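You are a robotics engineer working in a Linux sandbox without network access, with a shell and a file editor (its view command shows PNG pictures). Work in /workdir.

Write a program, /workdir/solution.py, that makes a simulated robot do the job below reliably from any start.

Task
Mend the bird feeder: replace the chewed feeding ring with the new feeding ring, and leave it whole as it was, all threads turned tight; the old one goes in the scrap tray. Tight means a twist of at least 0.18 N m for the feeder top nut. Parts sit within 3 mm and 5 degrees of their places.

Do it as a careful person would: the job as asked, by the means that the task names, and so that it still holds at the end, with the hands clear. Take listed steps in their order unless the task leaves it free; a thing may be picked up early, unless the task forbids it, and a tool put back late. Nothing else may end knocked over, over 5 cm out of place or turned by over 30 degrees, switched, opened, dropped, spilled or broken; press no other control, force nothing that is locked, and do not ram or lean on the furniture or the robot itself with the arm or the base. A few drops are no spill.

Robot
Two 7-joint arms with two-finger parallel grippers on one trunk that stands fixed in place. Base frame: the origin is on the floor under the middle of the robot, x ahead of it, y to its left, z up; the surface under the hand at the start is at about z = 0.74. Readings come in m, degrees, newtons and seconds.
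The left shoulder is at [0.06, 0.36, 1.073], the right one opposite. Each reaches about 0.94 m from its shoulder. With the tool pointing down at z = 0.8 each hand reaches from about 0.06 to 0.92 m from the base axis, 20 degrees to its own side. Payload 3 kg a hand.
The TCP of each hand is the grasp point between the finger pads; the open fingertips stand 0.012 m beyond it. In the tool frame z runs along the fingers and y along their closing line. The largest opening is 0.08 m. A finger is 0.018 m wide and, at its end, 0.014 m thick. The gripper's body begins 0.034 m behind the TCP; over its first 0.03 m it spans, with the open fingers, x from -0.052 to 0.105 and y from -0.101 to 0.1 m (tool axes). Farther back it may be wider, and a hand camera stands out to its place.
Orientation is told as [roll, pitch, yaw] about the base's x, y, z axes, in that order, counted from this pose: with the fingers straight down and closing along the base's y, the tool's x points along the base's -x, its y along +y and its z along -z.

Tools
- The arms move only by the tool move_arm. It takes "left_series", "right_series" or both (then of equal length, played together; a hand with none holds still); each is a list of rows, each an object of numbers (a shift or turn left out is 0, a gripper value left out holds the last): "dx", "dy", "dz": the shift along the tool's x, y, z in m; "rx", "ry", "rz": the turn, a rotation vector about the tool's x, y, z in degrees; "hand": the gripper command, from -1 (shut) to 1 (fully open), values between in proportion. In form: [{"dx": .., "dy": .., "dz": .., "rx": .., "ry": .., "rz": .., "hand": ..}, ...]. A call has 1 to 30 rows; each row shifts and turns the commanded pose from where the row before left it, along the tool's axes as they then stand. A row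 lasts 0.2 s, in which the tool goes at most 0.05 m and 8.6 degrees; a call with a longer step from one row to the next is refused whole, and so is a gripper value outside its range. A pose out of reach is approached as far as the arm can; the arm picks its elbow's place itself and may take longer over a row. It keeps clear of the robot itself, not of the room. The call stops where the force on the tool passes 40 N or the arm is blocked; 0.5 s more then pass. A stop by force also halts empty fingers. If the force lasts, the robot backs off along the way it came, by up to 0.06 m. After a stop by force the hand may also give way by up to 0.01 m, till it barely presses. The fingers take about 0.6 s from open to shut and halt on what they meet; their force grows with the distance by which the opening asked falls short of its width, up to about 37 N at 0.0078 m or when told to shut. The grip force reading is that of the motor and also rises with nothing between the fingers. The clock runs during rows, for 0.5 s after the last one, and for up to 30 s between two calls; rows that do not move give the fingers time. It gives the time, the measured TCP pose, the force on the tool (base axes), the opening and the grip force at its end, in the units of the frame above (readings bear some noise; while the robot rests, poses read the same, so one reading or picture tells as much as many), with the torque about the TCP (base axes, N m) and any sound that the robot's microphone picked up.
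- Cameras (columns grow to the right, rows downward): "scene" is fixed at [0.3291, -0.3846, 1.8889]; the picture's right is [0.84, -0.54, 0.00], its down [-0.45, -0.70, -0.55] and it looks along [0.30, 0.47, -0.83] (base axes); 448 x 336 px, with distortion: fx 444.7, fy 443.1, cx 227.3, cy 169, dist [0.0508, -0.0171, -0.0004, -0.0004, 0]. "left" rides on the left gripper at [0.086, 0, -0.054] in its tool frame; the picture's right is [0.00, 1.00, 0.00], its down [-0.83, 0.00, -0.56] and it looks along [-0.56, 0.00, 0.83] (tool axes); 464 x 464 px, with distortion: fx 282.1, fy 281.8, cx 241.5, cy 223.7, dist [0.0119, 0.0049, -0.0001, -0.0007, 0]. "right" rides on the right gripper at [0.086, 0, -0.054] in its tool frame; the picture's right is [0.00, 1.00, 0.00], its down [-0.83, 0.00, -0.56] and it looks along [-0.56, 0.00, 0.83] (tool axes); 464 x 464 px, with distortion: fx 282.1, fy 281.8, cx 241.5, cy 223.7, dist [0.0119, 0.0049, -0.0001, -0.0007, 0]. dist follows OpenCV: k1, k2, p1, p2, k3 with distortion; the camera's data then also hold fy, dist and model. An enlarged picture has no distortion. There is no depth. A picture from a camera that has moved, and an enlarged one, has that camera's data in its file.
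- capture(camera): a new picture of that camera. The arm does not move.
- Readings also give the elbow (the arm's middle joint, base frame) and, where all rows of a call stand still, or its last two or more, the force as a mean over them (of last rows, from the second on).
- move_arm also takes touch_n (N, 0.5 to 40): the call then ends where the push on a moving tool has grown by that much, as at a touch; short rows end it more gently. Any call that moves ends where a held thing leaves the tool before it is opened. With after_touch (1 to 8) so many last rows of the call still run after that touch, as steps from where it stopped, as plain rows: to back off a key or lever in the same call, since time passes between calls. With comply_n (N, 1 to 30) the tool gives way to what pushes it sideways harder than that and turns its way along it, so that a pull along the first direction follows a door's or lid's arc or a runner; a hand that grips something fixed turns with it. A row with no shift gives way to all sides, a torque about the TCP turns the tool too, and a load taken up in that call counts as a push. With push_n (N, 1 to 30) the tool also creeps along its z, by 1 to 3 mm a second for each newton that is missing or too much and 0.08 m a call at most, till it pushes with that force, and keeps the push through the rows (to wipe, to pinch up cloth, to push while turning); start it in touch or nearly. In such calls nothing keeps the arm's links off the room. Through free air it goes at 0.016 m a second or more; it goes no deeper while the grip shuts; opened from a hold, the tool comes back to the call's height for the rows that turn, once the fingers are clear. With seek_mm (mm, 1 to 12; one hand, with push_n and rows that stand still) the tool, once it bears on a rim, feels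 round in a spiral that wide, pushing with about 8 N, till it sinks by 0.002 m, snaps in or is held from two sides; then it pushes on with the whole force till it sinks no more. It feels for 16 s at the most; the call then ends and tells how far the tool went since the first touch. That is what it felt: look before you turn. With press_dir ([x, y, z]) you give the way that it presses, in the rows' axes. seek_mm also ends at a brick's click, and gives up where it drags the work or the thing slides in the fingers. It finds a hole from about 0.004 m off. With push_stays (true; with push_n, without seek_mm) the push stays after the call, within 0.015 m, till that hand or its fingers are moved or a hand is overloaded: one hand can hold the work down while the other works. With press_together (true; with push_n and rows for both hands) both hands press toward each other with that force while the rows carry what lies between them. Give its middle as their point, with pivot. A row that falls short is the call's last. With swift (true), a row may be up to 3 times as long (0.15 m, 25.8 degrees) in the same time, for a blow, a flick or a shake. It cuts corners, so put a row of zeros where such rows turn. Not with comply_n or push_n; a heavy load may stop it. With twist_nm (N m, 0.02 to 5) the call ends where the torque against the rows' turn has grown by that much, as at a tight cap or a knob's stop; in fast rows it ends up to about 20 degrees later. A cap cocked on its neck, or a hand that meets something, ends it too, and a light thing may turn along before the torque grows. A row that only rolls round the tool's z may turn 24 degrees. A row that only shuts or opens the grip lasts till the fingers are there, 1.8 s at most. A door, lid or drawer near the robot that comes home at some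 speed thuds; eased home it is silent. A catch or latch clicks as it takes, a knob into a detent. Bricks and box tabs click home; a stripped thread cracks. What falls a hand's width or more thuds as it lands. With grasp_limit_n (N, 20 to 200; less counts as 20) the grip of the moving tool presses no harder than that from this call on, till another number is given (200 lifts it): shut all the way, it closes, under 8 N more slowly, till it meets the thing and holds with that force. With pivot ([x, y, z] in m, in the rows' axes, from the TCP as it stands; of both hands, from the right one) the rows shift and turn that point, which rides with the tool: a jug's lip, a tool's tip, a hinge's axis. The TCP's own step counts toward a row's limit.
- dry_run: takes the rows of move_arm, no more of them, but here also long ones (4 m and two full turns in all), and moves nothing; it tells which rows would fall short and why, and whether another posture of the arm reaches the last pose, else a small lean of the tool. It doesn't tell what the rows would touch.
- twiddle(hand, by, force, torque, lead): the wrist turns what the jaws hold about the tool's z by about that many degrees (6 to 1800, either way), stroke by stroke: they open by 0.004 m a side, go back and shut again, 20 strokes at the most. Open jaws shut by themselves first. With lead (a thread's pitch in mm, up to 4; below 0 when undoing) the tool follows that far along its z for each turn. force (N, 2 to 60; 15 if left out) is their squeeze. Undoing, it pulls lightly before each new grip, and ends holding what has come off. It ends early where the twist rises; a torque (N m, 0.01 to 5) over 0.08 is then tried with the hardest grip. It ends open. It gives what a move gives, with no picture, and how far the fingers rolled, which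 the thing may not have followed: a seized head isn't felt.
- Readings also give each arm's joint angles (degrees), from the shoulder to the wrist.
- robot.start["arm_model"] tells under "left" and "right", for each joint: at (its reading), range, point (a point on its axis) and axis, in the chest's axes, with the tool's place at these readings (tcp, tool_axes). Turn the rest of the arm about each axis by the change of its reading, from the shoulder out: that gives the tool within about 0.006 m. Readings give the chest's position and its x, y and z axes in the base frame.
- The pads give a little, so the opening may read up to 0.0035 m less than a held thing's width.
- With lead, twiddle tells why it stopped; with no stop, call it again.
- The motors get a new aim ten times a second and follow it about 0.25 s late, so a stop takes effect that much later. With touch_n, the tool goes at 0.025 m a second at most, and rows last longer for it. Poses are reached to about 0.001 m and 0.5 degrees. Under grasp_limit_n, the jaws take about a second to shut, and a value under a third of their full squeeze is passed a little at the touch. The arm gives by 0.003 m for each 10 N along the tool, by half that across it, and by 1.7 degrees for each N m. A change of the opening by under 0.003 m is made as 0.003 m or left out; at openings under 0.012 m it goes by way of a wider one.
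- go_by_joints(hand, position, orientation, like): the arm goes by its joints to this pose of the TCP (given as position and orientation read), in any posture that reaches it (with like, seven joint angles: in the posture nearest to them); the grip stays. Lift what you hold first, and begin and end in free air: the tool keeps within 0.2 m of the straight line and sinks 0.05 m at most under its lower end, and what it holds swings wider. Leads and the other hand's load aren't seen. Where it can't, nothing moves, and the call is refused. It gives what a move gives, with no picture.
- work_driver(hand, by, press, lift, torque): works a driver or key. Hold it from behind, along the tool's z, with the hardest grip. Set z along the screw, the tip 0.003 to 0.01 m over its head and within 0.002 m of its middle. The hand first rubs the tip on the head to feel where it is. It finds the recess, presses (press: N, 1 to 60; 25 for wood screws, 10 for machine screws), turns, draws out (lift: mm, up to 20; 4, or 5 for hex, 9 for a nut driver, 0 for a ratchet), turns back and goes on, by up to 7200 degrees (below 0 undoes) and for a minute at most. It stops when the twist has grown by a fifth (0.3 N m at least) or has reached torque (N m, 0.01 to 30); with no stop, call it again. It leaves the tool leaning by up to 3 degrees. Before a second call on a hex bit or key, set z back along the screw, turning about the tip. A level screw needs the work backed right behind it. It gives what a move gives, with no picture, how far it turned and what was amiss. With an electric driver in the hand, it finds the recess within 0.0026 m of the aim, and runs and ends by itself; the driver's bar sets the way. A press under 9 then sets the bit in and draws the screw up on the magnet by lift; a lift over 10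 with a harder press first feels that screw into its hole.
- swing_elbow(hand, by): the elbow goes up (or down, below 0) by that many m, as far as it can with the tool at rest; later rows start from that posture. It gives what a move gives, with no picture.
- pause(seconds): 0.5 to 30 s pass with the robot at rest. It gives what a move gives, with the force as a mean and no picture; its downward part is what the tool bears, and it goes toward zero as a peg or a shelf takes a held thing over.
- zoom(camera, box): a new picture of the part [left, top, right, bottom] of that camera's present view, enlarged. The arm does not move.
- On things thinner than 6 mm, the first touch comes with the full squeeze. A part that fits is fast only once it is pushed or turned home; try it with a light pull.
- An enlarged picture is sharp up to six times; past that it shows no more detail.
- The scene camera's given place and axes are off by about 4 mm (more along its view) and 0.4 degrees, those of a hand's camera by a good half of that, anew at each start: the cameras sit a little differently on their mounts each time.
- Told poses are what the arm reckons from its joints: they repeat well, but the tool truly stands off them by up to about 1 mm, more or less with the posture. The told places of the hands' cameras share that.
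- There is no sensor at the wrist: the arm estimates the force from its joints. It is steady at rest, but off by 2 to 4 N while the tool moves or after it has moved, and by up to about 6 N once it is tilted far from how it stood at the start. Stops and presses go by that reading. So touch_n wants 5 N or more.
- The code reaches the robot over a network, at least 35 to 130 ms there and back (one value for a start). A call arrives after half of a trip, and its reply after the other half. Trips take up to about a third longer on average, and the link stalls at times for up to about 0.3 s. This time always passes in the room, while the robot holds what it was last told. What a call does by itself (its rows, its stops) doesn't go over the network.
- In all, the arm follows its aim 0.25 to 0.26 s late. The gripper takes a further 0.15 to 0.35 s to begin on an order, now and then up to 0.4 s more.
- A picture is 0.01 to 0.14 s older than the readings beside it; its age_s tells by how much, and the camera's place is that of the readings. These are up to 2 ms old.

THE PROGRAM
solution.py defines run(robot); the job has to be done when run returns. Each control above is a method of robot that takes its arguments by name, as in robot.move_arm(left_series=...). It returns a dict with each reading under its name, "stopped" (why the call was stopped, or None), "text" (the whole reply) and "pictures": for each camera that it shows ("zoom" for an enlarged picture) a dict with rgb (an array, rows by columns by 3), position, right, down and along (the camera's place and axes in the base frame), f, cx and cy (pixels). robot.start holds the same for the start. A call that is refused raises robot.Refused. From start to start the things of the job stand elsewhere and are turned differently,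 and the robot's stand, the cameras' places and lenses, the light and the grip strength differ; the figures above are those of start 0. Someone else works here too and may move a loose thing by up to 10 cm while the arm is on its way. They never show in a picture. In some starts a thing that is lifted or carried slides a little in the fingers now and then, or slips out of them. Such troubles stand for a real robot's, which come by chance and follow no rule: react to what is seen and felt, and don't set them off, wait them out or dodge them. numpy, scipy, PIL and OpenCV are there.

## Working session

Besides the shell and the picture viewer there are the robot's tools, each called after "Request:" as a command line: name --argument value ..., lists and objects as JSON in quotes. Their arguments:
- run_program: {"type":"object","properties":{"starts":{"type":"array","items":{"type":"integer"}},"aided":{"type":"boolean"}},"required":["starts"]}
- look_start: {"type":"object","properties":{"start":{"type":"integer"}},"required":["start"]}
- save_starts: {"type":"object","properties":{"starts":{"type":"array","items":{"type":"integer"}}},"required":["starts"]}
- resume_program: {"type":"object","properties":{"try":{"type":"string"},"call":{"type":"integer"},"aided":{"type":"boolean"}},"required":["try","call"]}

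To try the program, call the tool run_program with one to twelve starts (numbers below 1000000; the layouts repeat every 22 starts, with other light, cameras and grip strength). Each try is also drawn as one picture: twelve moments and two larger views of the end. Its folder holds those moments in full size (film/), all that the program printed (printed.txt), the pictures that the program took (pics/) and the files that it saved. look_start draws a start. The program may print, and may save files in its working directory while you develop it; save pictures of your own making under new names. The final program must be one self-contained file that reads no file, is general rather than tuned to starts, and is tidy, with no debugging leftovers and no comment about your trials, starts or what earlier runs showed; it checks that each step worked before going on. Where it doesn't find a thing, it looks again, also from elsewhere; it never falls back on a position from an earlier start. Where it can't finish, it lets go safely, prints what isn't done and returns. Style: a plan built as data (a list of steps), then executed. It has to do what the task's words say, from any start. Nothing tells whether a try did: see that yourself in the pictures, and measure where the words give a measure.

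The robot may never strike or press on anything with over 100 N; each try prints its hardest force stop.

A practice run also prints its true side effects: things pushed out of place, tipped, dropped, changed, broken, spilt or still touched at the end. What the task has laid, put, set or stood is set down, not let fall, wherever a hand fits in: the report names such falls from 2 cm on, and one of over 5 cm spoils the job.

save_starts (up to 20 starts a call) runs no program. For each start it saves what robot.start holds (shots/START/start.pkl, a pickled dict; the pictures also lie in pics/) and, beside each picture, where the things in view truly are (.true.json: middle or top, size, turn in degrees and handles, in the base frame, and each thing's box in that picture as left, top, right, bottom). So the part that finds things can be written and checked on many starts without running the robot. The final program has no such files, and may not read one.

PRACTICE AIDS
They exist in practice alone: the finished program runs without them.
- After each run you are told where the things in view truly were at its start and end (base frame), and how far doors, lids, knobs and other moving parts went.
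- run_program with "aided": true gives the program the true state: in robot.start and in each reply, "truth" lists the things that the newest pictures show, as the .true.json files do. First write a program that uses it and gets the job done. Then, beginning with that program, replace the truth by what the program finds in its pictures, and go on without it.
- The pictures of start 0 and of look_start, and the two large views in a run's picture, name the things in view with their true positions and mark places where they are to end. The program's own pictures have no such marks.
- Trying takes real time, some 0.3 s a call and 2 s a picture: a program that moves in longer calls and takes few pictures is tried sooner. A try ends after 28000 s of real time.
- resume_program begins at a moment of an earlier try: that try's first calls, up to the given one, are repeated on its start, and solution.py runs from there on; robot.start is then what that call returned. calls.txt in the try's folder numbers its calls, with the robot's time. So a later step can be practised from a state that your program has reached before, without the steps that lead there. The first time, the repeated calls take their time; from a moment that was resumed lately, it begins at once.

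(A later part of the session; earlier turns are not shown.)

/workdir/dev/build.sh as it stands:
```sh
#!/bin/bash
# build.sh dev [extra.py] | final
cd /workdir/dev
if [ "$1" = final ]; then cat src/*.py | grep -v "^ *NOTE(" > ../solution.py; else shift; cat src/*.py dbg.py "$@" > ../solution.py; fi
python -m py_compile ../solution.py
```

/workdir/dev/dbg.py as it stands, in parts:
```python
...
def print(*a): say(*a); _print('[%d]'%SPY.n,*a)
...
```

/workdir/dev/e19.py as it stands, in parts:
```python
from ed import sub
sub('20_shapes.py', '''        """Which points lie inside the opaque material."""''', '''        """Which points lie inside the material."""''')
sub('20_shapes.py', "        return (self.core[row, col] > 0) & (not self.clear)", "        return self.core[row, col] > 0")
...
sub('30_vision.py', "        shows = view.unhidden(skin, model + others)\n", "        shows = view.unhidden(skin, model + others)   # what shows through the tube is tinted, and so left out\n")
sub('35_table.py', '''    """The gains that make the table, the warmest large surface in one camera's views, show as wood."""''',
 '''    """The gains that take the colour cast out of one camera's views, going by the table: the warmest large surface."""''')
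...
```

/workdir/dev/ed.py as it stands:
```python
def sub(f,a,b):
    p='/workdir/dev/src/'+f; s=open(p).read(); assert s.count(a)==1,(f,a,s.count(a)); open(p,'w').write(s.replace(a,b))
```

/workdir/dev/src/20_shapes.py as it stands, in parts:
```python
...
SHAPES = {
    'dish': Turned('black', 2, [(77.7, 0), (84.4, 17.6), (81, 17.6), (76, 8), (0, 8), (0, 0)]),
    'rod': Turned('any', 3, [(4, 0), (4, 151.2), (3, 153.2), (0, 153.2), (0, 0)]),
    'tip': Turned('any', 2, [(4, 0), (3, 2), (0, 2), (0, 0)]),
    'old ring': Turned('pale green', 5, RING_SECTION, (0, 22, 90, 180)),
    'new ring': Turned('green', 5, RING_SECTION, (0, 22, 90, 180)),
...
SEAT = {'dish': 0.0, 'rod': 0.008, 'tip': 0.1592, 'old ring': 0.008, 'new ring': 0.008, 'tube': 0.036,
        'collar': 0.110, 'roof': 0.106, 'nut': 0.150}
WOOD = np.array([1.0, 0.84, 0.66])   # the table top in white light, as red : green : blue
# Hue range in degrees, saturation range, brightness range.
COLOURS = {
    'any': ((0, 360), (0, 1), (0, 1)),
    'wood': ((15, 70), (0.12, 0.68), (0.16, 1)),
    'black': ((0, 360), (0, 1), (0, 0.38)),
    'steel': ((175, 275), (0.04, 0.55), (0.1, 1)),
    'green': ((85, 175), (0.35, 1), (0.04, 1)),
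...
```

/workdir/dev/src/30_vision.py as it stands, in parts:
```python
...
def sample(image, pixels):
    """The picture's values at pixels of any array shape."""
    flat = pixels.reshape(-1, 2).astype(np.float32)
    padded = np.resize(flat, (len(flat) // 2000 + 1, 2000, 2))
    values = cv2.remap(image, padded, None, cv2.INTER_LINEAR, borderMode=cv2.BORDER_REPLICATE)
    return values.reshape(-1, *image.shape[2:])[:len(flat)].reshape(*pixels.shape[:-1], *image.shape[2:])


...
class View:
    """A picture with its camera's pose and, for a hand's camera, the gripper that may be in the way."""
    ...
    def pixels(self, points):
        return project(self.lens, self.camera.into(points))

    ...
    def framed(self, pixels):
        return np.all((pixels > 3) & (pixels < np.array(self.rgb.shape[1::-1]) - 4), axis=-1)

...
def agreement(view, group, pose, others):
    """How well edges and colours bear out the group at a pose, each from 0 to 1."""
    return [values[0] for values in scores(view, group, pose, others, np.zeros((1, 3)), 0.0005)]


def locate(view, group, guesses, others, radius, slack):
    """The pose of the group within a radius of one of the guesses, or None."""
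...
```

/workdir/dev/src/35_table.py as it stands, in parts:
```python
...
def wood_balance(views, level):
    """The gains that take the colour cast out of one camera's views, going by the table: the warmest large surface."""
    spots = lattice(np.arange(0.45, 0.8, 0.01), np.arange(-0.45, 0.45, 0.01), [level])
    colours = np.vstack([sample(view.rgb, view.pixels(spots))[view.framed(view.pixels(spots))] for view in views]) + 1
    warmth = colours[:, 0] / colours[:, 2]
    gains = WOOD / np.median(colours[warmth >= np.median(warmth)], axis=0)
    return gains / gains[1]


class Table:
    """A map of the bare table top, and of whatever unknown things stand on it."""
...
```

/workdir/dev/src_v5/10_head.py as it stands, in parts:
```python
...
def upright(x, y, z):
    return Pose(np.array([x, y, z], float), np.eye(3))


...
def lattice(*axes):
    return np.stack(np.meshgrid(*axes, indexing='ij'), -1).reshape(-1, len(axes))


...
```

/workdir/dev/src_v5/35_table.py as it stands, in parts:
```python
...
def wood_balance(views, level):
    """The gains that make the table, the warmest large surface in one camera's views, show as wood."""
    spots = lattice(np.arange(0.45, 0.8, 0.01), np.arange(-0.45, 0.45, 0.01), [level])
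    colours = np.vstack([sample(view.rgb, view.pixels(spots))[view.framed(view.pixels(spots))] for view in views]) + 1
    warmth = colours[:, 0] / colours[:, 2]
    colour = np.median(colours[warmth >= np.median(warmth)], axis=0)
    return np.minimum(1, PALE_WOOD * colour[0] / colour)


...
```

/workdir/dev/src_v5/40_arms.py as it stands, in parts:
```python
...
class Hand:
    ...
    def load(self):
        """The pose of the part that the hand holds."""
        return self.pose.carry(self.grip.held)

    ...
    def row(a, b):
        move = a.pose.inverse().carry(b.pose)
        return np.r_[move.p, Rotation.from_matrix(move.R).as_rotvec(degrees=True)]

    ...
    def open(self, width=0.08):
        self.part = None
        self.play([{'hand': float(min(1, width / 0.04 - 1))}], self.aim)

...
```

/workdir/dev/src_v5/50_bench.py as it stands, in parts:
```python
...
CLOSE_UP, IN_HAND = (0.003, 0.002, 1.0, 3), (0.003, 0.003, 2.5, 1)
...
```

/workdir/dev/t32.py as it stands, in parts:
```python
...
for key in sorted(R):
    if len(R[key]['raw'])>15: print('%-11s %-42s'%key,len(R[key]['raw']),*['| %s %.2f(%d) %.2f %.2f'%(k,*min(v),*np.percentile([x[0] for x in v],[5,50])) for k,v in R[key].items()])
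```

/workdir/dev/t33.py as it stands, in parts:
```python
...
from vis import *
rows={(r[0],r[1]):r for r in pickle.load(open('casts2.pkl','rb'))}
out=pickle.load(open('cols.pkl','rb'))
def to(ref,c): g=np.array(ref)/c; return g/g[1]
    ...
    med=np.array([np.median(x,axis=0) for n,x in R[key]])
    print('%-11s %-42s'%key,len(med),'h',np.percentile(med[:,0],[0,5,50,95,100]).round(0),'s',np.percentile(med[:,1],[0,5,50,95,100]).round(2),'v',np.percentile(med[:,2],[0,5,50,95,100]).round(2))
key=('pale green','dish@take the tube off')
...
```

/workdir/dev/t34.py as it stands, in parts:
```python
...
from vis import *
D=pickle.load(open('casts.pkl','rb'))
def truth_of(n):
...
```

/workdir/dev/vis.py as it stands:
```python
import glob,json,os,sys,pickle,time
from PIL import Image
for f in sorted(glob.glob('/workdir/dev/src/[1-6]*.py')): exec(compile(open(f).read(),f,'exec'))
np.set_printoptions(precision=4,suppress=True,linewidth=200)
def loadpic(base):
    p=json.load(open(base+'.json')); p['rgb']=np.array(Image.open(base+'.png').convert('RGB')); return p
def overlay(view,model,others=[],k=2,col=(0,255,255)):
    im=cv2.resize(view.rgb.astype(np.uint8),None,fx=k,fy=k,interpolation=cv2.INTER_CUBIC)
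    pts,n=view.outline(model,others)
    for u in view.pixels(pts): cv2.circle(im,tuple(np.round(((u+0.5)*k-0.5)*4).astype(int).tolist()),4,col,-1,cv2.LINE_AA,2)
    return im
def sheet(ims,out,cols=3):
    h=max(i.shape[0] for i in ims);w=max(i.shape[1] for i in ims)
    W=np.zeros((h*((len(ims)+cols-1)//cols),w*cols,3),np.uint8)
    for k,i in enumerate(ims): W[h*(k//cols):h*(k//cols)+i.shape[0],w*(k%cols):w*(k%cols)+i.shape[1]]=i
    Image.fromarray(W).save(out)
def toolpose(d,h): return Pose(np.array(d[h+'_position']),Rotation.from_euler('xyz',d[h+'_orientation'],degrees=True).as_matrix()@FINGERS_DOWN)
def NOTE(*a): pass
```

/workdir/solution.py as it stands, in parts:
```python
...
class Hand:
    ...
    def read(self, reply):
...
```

View /workdir/dev/s.png

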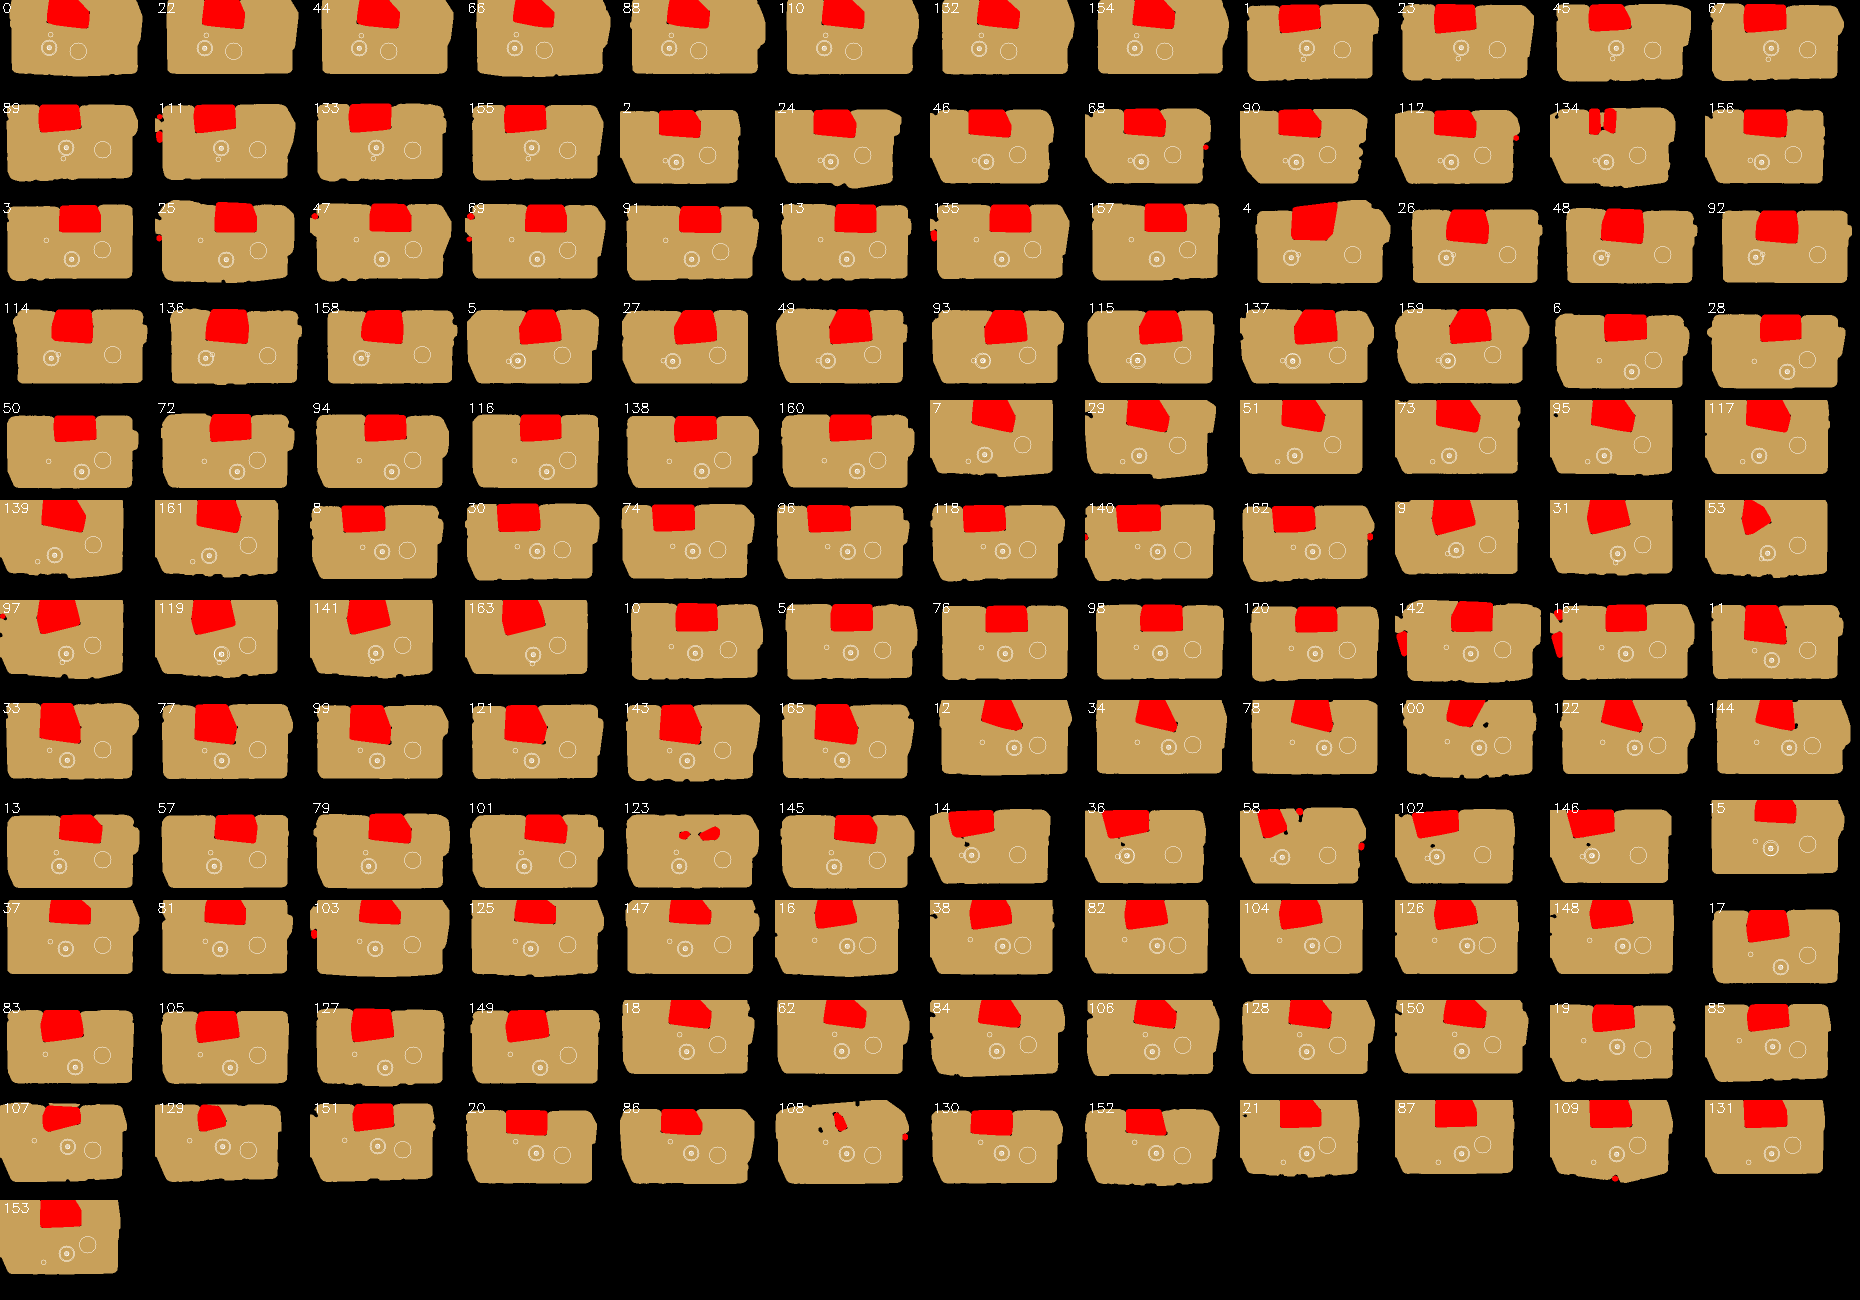

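```bash
cd /workdir/dev; cat > t36.py <<'E'
from vis import *
D=pickle.load(open('casts.pkl','rb')); ims=[]
def colour_of(views):
    spots = lattice(np.arange(0.45, 0.8, 0.01), np.arange(-0.45, 0.45, 0.01), [0.74])
    colours = np.vstack([sample(view.rgb, view.pixels(spots))[view.framed(view.pixels(spots))] for view in views]) + 1
    warmth = colours[:, 0] / colours[:, 2]
    return np.median(colours[warmth >= np.median(warmth)], axis=0)
PALE=np.array([1,.91,.77])
def full(c): g=WOOD/c; return g/g[1]
def old(c): return np.minimum(1,PALE*c[0]/c)
def clip(c): g=np.clip(c/c[0],WOOD,PALE)/c; return g/g[1]
rows=[]
for n in (134,123,108,53,58,100,107,129,159,120):
    d,L,R=D[n]; row=[]
    for f in (old,full,clip):
        views=[View(loadpic(f)) for f in R[1:5]+L[1:5]]
        for vs in (views[:4],views[4:8]):
            c=colour_of(vs)
            for v in vs: v.balance=f(c)
            if f is old: print(n,(c/c[0]).round(2),end=' ')
        t=Table(0.74,views,[]); im=np.zeros((*t.CELLS,3),np.uint8); im[t.to_edge>0]=(200,160,90); im[t.to_unknown<=0]=(255,0,0)
        im=np.ascontiguousarray(im[::-1,::-1]); cv2.putText(im,f'{n} {f.__name__}',(2,12),0,.45,(255,255,255)); row.append(im)
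    print(); ims+=row
sheet(ims,'s.png',6)
E
python t36.py
```

```text
134 [1.   0.89 0.74] 134 [1.   0.85 0.66] 
123 [1.   0.89 0.78] 123 [1.   0.83 0.69] 
108 [1.   0.9  0.78] 108 [1.   0.89 0.77] 
53 [1.   0.92 0.83] 53 [1.   0.84 0.71] 
58 [1.   0.94 0.85] 58 [1.   0.9  0.79] 
100 [1.   1.   0.93] 100 [1.   0.85 0.7 ] 
107 [1.   0.88 0.75] 107 [1.   0.81 0.66] 
129 [1.   0.89 0.75] 129 [1.   0.87 0.72] 
159 [1.   0.81 0.61] 159 [1.   0.59 0.37] 
120 [1.   0.89 0.75] 120 [1.   0.88 0.77] 
```

View /workdir/dev/s.png

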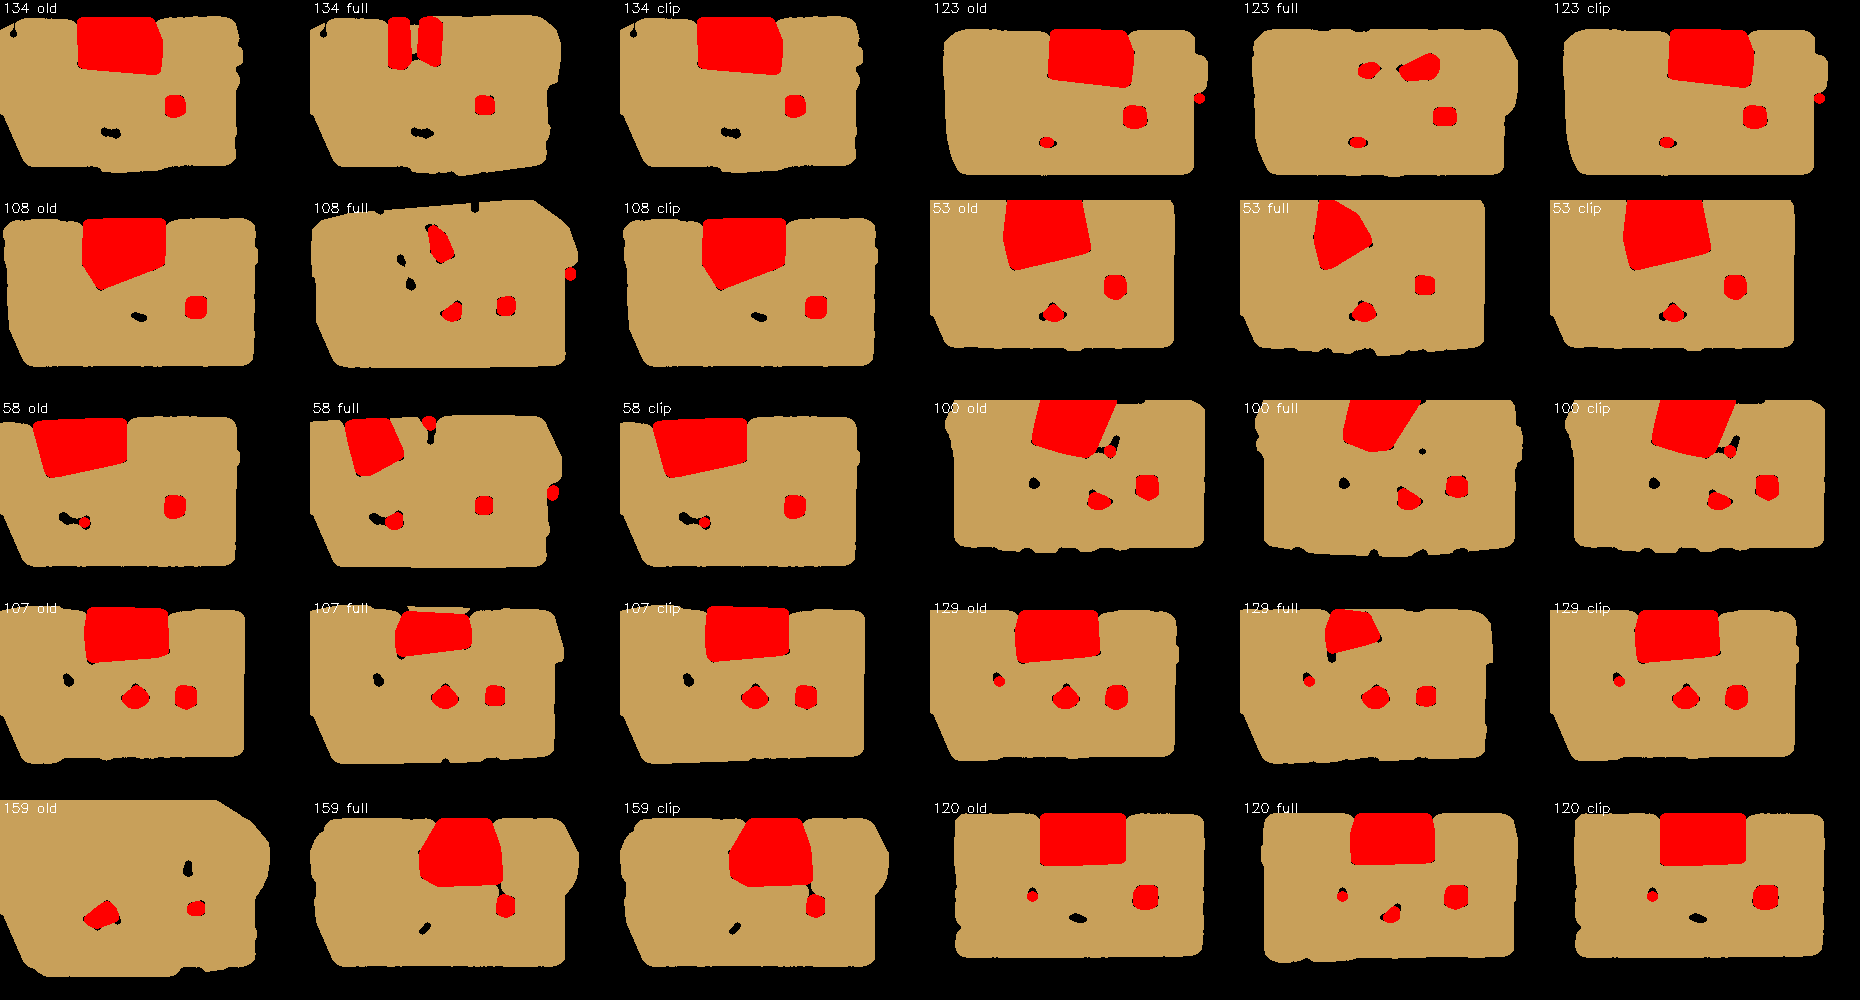

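```bash
cd /workdir/dev; cat > e20.py <<'E'
from ed import sub
sub('20_shapes.py', "WOOD = np.array([1.0, 0.84, 0.66])   # the table top in white light, as red : green : blue",
 "WOOD = (1.0, 0.84, 0.66), (1.0, 0.91, 0.77)   # from deep to pale, as red : green : blue, with no colour cast")
sub('35_table.py', '''    gains = WOOD / np.median(colours[warmth >= np.median(warmth)], axis=0)
''', '''    colour = np.median(colours[warmth >= np.median(warmth)], axis=0)
    gains = np.clip(colour / colour[0], *WOOD) / colour
''')
sub('35_table.py', '''    """The gains that take the colour cast out of one camera's views, going by the table: the warmest large surface."""''',
 '''    """The gains that take a colour cast out of one camera's views; the table is the warmest large surface in them."""''')
E
python e20.py; cat > t37.py <<'E'
import collections
from vis import *
rows={(r[0],r[1]):r for r in pickle.load(open('casts2.pkl','rb'))}
out=pickle.load(open('cols.pkl','rb'))
def share(px,colour,g):
    (h0,h1),(s0,s1),(v0,v1)=COLOURS[colour]
    h,s,v=cv2.cvtColor(np.float32(px*g/255)[None],cv2.COLOR_RGB2HSV)[0].T
    return (((h - h0) % 360 <= h1 - h0) & (s >= s0) & (s <= s1) & (v >= v0) & (np.minimum(v,1) <= v1)).mean()
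def clip(c): g=np.clip(c/c[0],*WOOD)/c; return g/g[1]
S={'raw':lambda r:1.0,'clip':lambda r:clip(r[3])}
R=collections.defaultdict(lambda:collections.defaultdict(list))
for n,side,key,colour,px in out:
    for k,f in S.items(): R[colour,key][k].append((share(px,colour,f(rows[n,side])),n))
for key in sorted(R):
    if len(R[key]['raw'])>15: print('%-11s %-42s'%key,len(R[key]['raw']),*['| %s %.2f(%d) %.2f %.2f'%(k,*min(v),*np.percentile([x[0] for x in v],[5,50])) for k,v in R[key].items()])
D=pickle.load(open('casts.pkl','rb')); ims=[]
for n in sorted(D,key=lambda n:(n%22,n)):
    d,L,R=D[n]
    views=[View(loadpic(f)) for f in R[1:5]+L[1:5]]
    for vs in (views[:4],views[4:8]):
        g=wood_balance(vs,0.74)
        for v in vs: v.balance=g
    t=Table(0.74,views,[]); im=np.zeros((*t.CELLS,3),np.uint8); im[t.to_edge>0]=(200,160,90); im[t.to_unknown<=0]=(255,0,0)
    im=cv2.resize(np.ascontiguousarray(im[::-1,::-1]),None,fx=.5,fy=.5,interpolation=cv2.INTER_AREA); cv2.putText(im,f'{n}',(2,12),0,.45,(255,255,255)); ims.append(im)
sheet(ims,'s.png',12)
E
python t37.py
```

```text
black       dish@take the chewed ring off              75 | raw 0.85(138) 0.88 0.97 | clip 0.85(138) 0.88 0.99
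black       dish@take the collar off                   75 | raw 0.75(119) 0.80 0.91 | clip 0.75(119) 0.80 0.93
black       dish@take the tube off                     77 | raw 0.68(159) 0.82 0.93 | clip 0.77(159) 0.82 0.93
brass       dish@unscrew the nut                       75 | raw 0.80(152) 0.84 0.93 | clip 0.81(108) 0.85 0.94
brass       nut@check the feeder                       58 | raw 0.65(152) 0.75 0.90 | clip 0.67(108) 0.75 0.88
brass       nut@put the nut aside                      75 | raw 0.71(58) 0.75 0.99 | clip 0.72(108) 0.74 0.97
brass       nut@screw the nut on tight                 73 | raw 0.70(129) 0.74 0.97 | clip 0.70(129) 0.75 0.96
brass       nut@unscrew the nut                        75 | raw 0.73(152) 0.79 0.91 | clip 0.73(152) 0.85 0.93
copper      dish@take the roof off                     75 | raw 0.74(138) 0.80 0.90 | clip 0.74(138) 0.80 0.87
copper      dish@unscrew the nut                       75 | raw 0.72(138) 0.79 0.89 | clip 0.72(138) 0.79 0.86
copper      roof@check the feeder                      58 | raw 0.72(123) 0.78 0.88 | clip 0.72(123) 0.78 0.86
copper      roof@put the roof on                       73 | raw 0.79(58) 0.83 0.95 | clip 0.79(58) 0.82 0.92
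copper      roof@screw the nut on tight                73 | raw 0.58(138) 0.70 0.85 | clip 0.58(138) 0.69 0.83
copper      roof@take the roof off                     75 | raw 0.75(123) 0.76 0.89 | clip 0.75(123) 0.76 0.86
copper      roof@unscrew the nut                       75 | raw 0.55(108) 0.58 0.71 | clip 0.53(139) 0.56 0.68
green       new ring@get the new ring ready            18 | raw 0.70(141) 0.71 0.78 | clip 0.71(136) 0.71 0.79
green       new ring@put the new ring on               74 | raw 0.46(92) 0.52 0.66 | clip 0.48(92) 0.53 0.66
green       new ring@put the tube on                   73 | raw 0.50(108) 0.58 0.71 | clip 0.50(108) 0.58 0.71
pale green  dish@take the chewed ring off              75 | raw 0.58(138) 0.60 0.75 | clip 0.58(138) 0.60 0.74
pale green  dish@take the tube off                     77 | raw 0.04(159) 0.34 0.52 | clip 0.29(159) 0.35 0.53
pale green  old ring@put the chewed ring in the scrap tray 73 | raw 0.63(87) 0.64 0.74 | clip 0.63(87) 0.64 0.74
pale green  old ring@take the chewed ring off          75 | raw 0.52(117) 0.58 0.72 | clip 0.51(117) 0.58 0.72
red         collar@put the collar on                   73 | raw 0.84(92) 0.90 0.96 | clip 0.84(92) 0.88 0.96
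red         collar@take the collar off                 75 | raw 0.78(92) 0.86 0.92 | clip 0.78(92) 0.86 0.92
red         dish@take the collar off                   75 | raw 0.80(92) 0.87 0.98 | clip 0.80(92) 0.87 0.98
steel       tray@put the chewed ring in the scrap tray 72 | raw 0.46(122) 0.67 0.83 | clip 0.58(106) 0.73 0.86
```

View /workdir/dev/s.png

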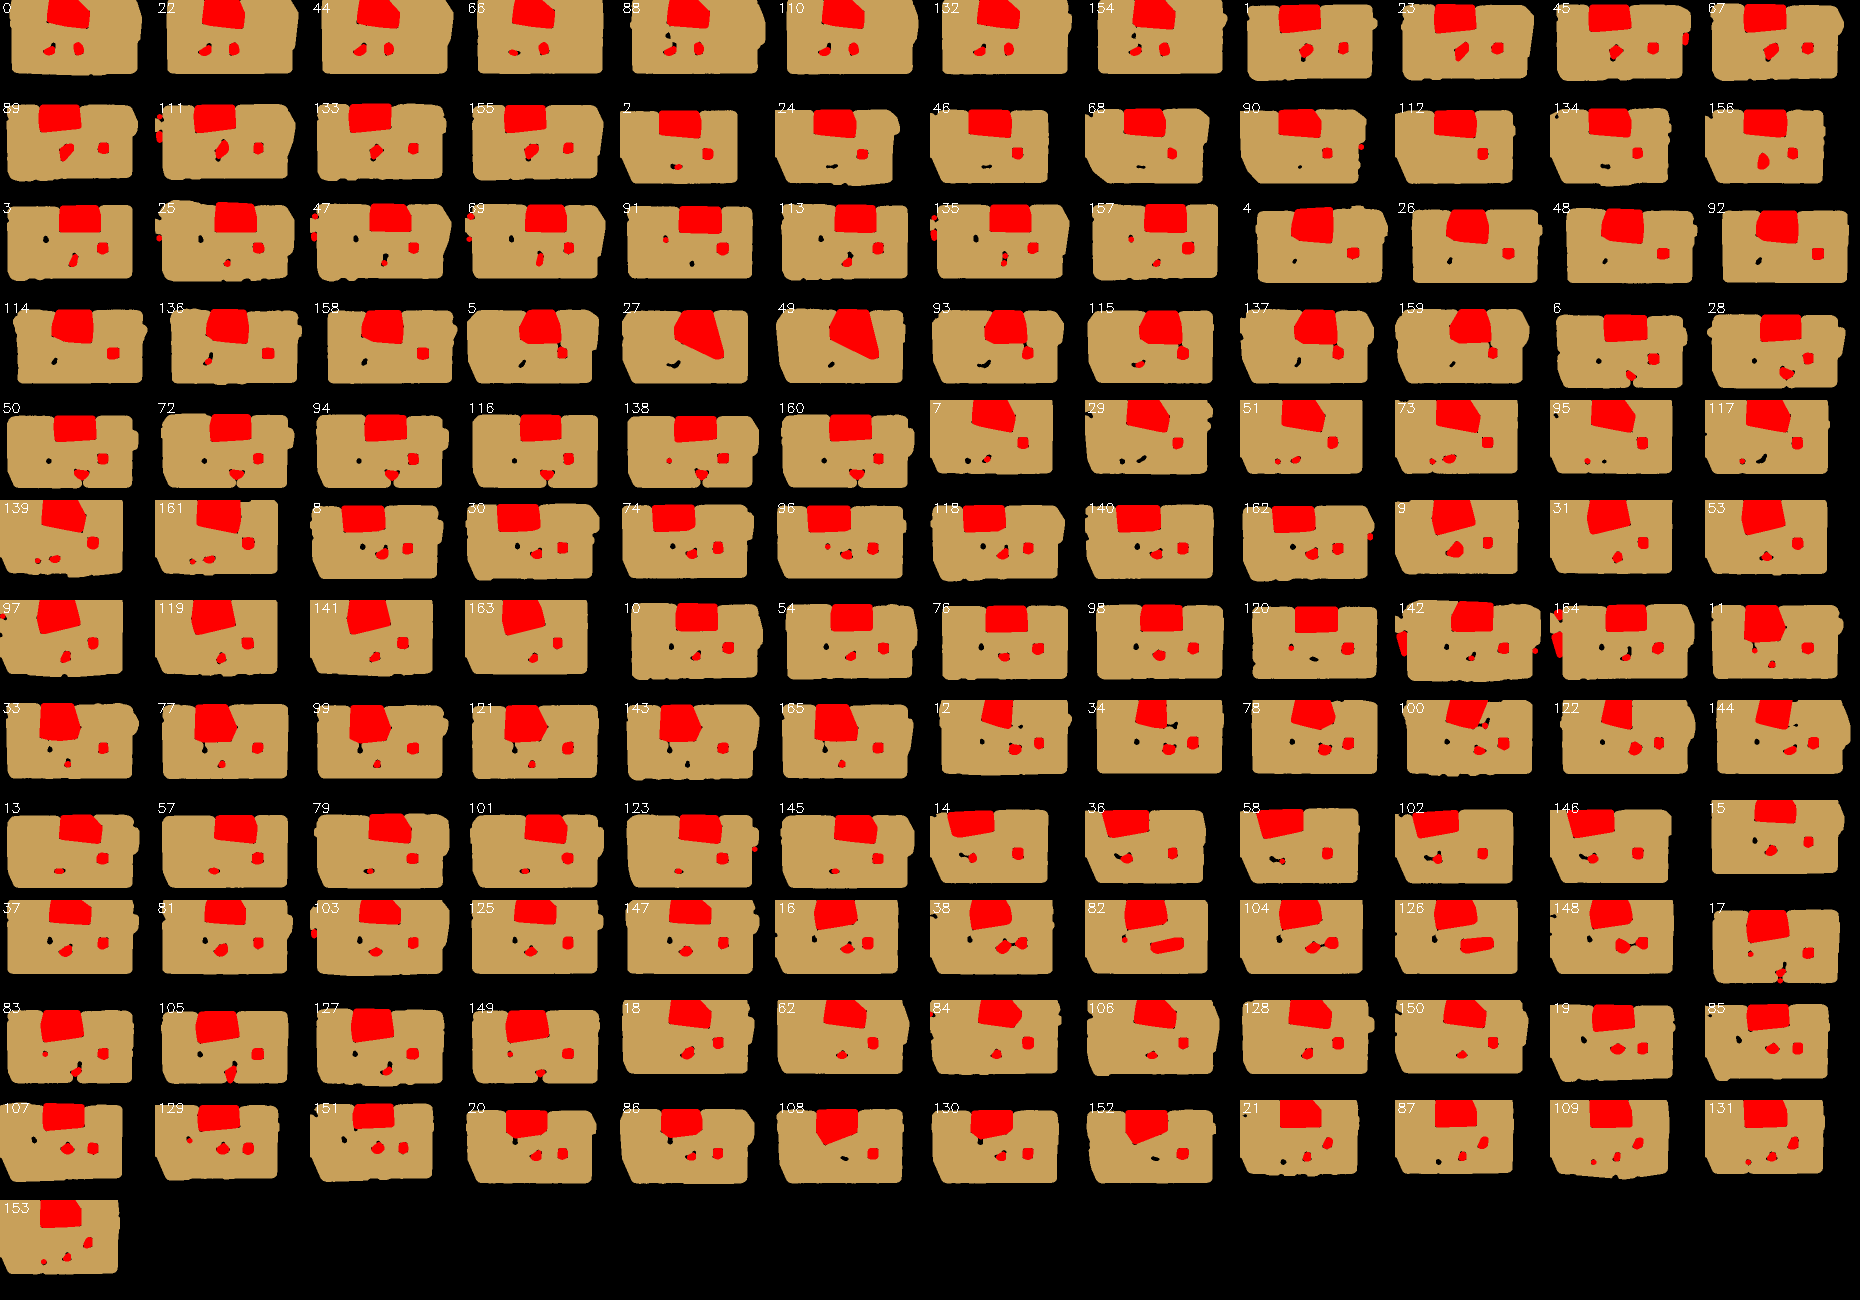

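```bash
cd /workdir/dev; cat > t38.py <<'E'
from vis import *
d='/workdir/runs/060_start159/pics/'
D=pickle.load(open('casts.pkl','rb')); g=wood_balance([View(loadpic(f)) for f in D[159][1][1:5]],0.74); print(g)
grp=[(SHAPES[n],SEAT[n]) for n in ('dish','rod','old ring','tube')]
for f in ['220_zoom','354_zoom']:
    for b in (1.0,g):
        v=View(loadpic(d+f),balance=b); p=locate(v,grp,[upright(0.588,0.271,0.741)],[],0.015,CLOSE_UP); print(f,p and (p.p,agreement(v,grp,p,[])))
E
python t38.py; ./build.sh dev
```

```text
[0.704  1.     1.2675]
220_zoom None
220_zoom (array([0.5792, 0.2629, 0.7436]), [np.float64(0.5464246903014868), np.float64(0.8749999999635417)])
354_zoom None
354_zoom (array([0.5876, 0.2731, 0.7432]), [np.float64(0.7799556848301006), np.float64(0.6234266492882382)])
```

Request:
run_program --starts '[159,100]' --aided true

```text
start 159: the program ran to its end; ended at 906 s after 470 calls; force stops 0; side effects: none; picture: runs/061_start159/film.png
truly, at the start (base frame, m): bird feeder dish middle [0.591, 0.268, 0.823], turned -111.0 degrees; new feeding ring middle [0.586, 0.361, 0.766], turned -100.0 degrees; seed tube middle [0.591, 0.269, 0.818], turned -110.0 degrees; feeder roof middle [0.591, 0.268, 0.87], turned -110.0 degrees; feeder top nut middle [0.591, 0.266, 0.904], turned -111.0 degrees; chewed feeding ring middle [0.59, 0.27, 0.768], turned -110.0 degrees; feeder scrap top [0.65, -0.18, 0.744], turned -90.0 degrees; scrap tray middle [0.65, -0.18, 0.755], turned -90.0 degrees; bird feeder leaflet middle [0.862, 0.041, 0.873], turned -85.0 degrees
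truly, at the end (base frame, m): bird feeder dish middle [0.589, 0.273, 0.821], turned -115.0 degrees; new feeding ring middle [0.59, 0.273, 0.766], turned -128.0 degrees; seed tube middle [0.59, 0.273, 0.816], turned -128.0 degrees; tube collar middle [0.59, 0.273, 0.859], turned -110.0 degrees; feeder roof middle [0.589, 0.273, 0.868], turned -114.0 degrees; feeder top nut middle [0.589, 0.273, 0.902], turned -1.0 degrees; chewed feeding ring middle [0.65, -0.18, 0.762], turned -107.0 degrees; feeder scrap top [0.65, -0.18, 0.744], turned -90.0 degrees
[470] The feeder is mended and the chewed ring is in the scrap tray.

start 100: the program ran to its end; ended at 637 s after 361 calls; force stops 0; side effects: none; picture: runs/061_start100/film.png
truly, at the start (base frame, m): bird feeder dish middle [0.723, -0.044, 0.821], turned -114.0 degrees; new feeding ring middle [0.774, 0.275, 0.758], turned -87.0 degrees; seed tube middle [0.723, -0.044, 0.816], turned -114.0 degrees; feeder roof middle [0.723, -0.044, 0.868], turned -114.0 degrees; feeder top nut middle [0.723, -0.044, 0.902], turned -114.0 degrees; chewed feeding ring middle [0.723, -0.044, 0.766], turned -114.0 degrees; feeder scrap top [0.75, -0.28, 0.744], turned -90.0 degrees; scrap tray middle [0.75, -0.28, 0.755], turned -90.0 degrees
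truly, at the end (base frame, m): bird feeder dish middle [0.715, -0.047, 0.821], turned -113.0 degrees; new feeding ring middle [0.714, -0.046, 0.766], turned -113.0 degrees; seed tube middle [0.715, -0.047, 0.816], turned -113.0 degrees; feeder roof middle [0.715, -0.047, 0.868], turned -53.0 degrees; feeder top nut middle [0.715, -0.047, 0.902], turned -36.0 degrees; chewed feeding ring middle [0.749, -0.279, 0.762], turned -83.0 degrees; feeder scrap top [0.75, -0.28, 0.744], turned -90.0 degrees
[361] The feeder is mended and the chewed ring is in the scrap tray.
```

```bash
cd /workdir; grep -nE "ports|turn ring|STEP|Trouble" runs/061_start159/log.txt | cut -c1-200; cat runs/061_start159/printed.txt | tail -5 | cut -c1-200
```

```text
1:[0 0s] STEP find the things cpu 0
7:[22 25s] STEP check the camera on the feeder cpu 27
10:[30 64s] STEP unscrew the nut cpu 29
30:[88 175s] STEP put the nut aside cpu 33
38:[96 188s] STEP take the roof off cpu 33
52:[114 214s] STEP take the collar off cpu 36
66:[132 240s] STEP get the new ring ready cpu 38
126:[226 492s] STEP take the tube off cpu 60
140:[244 522s] STEP take the chewed ring off cpu 62
144:[248 526s] ports old ring [np.int64(54)]
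155:[262 551s] STEP put the new ring on cpu 64
169:[283 585s] ports new ring [np.int64(10)]
171:[283 585s] turn ring [np.int64(80), np.int64(90), np.int64(100), np.int64(110), np.int64(120), np.int64(130), np.int64(140)] 44
174:[287 589s] ports new ring [np.int64(10), np.int64(10)]
180:[296 604s] ports new ring [np.int64(10), np.int64(10), np.int64(53)]
181:[296 604s] turn ring [np.int64(80), np.int64(90), np.int64(100), np.int64(110), np.int64(120), np.int64(130), np.int64(140)] 1
184:[296 604s] STEP put the tube on cpu 69
200:[316 636s] STEP put the collar on cpu 71
215:[337 668s] STEP put the roof on cpu 72
230:[356 696s] STEP screw the nut on tight cpu 73
304:[438 851s] STEP put the chewed ring in the scrap tray cpu 78
319:[464 898s] STEP check the feeder cpu 86
[470] The feeder is mended and the chewed ring is in the scrap tray.
```

View /workdir/runs/061_start159/film.png

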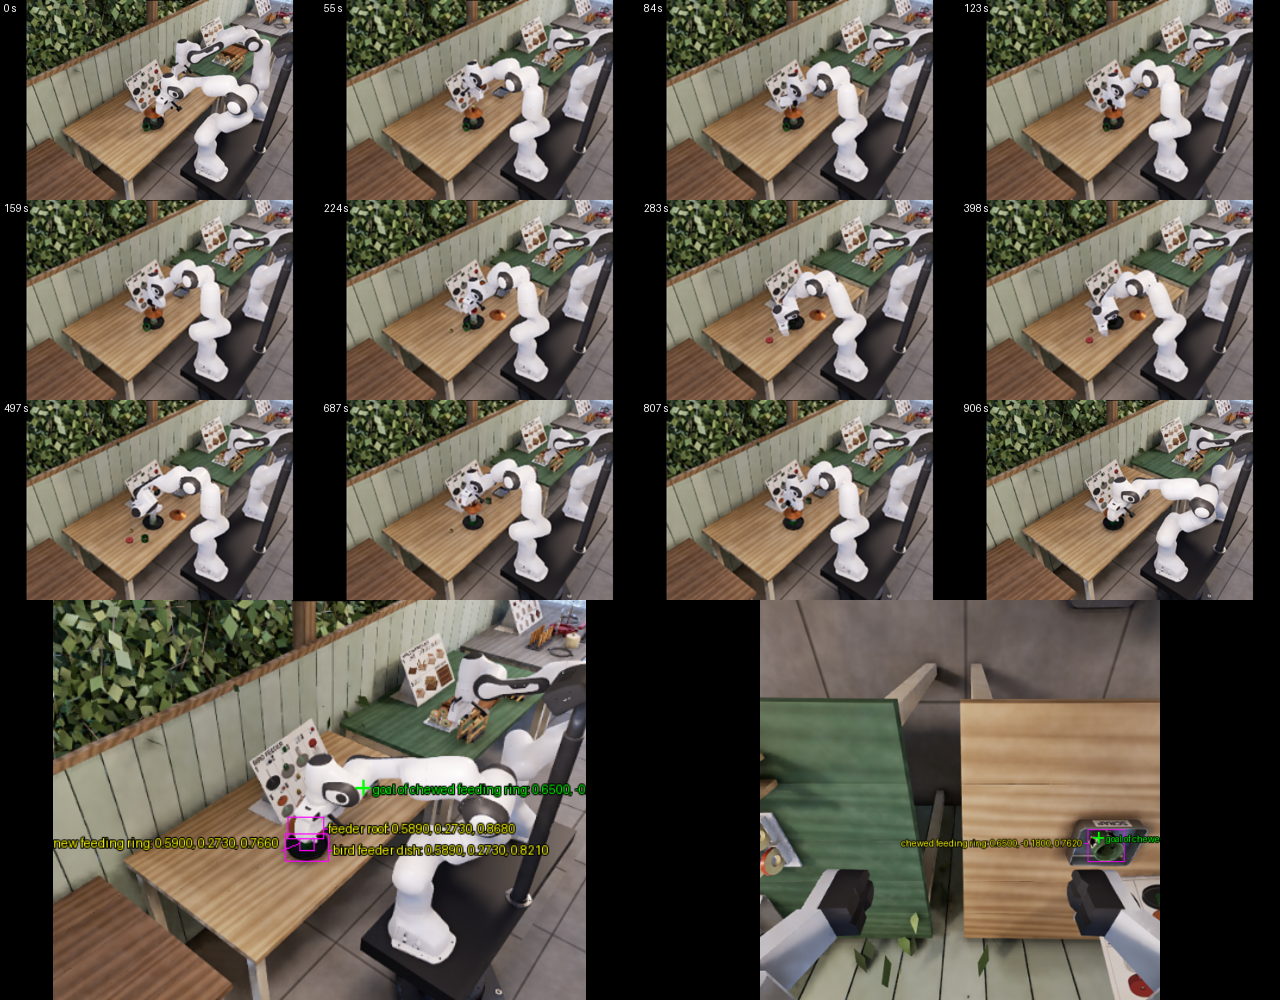

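```bash
cd /workdir/dev; ./build.sh final; cd ..; wc -l solution.py; awk 'length>120{print FILENAME": "FNR": "length}' solution.py; grep -nE "NOTE|truth|open\(['\"]|PALE_WOOD" solution.py; python -m pyflakes solution.py 2>&1 | head; python - <<'E'
import ast,re,collections
s=open('/workdir/solution.py').read(); t=ast.parse(s)
names=[n.name for n in ast.walk(t) if isinstance(n,(ast.FunctionDef,ast.ClassDef))]+[x.id for n in t.body if isinstance(n,ast.Assign) for tg in n.targets for x in ast.walk(tg) if isinstance(x,ast.Name)]
print([n for n in set(names) if len(re.findall(r'\b'+n+r'\b',s))<2])
E
diff dev/final_060.py solution.py
```

```text
1912 solution.py
python3.13: No module named pyflakes
[]
124c124
<         """Which points lie inside the opaque material."""
---
>         """Which points lie inside the material."""
128c128
<         return (self.core[row, col] > 0) & (not self.clear)
---
>         return self.core[row, col] > 0
216c216
< PALE_WOOD = np.array([1.0, 0.91, 0.77])   # the least warmth, as red : green : blue, that shows well as wood
---
> WOOD = (1.0, 0.84, 0.66), (1.0, 0.91, 0.77)   # from deep to pale, as red : green : blue, with no colour cast
301,302c301,302
<     def hsv(self, gains):
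<         smooth = cv2.GaussianBlur(self.rgb, (0, 0), 1.0) * gains / 255
---
>     def hsv(self):
>         smooth = cv2.GaussianBlur(self.rgb, (0, 0), 1.0) * self.balance / 255
307c307
<         """A mask of the pixels of a colour. Wood is so pale that a cool cast has to be taken out for it."""
---
>         """A mask of the pixels of a colour."""
309,310c309,310
<         h, s, v = self.hsv(self.balance if colour == 'wood' else 1.0)
<         return np.float32(((h - h0) % 360 <= h1 - h0) & (s >= s0) & (s <= s1) & (v >= v0) & (v <= v1))
---
>         h, s, v = self.hsv()
>         return np.float32(((h - h0) % 360 <= h1 - h0) & (s >= s0) & (s <= s1) & (v >= v0) & (np.minimum(v, 1) <= v1))
350c350
<         keep = self.unhidden(points, model + others)
---
>         keep = self.unhidden(points, [(shape, pose) for shape, pose in model + others if not shape.clear])
390c390
<         shows = view.unhidden(skin, model + others)
---
>         shows = view.unhidden(skin, model + others)   # what shows through the tube is tinted, and so left out
528c528
<     """The gains that make the table, the warmest large surface in one camera's views, show as wood."""
---
>     """The gains that take a colour cast out of one camera's views; the table is the warmest large surface in them."""
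533c533,534
<     return np.minimum(1, PALE_WOOD * colour[0] / colour)
---
>     gains = np.clip(colour / colour[0], *WOOD) / colour
>     return gains / gains[1]
562c563
<             mask, saturation = view.is_colour('wood') > 0, view.hsv(view.balance)[1]
---
>             mask, saturation = view.is_colour('wood') > 0, view.hsv()[1]
```

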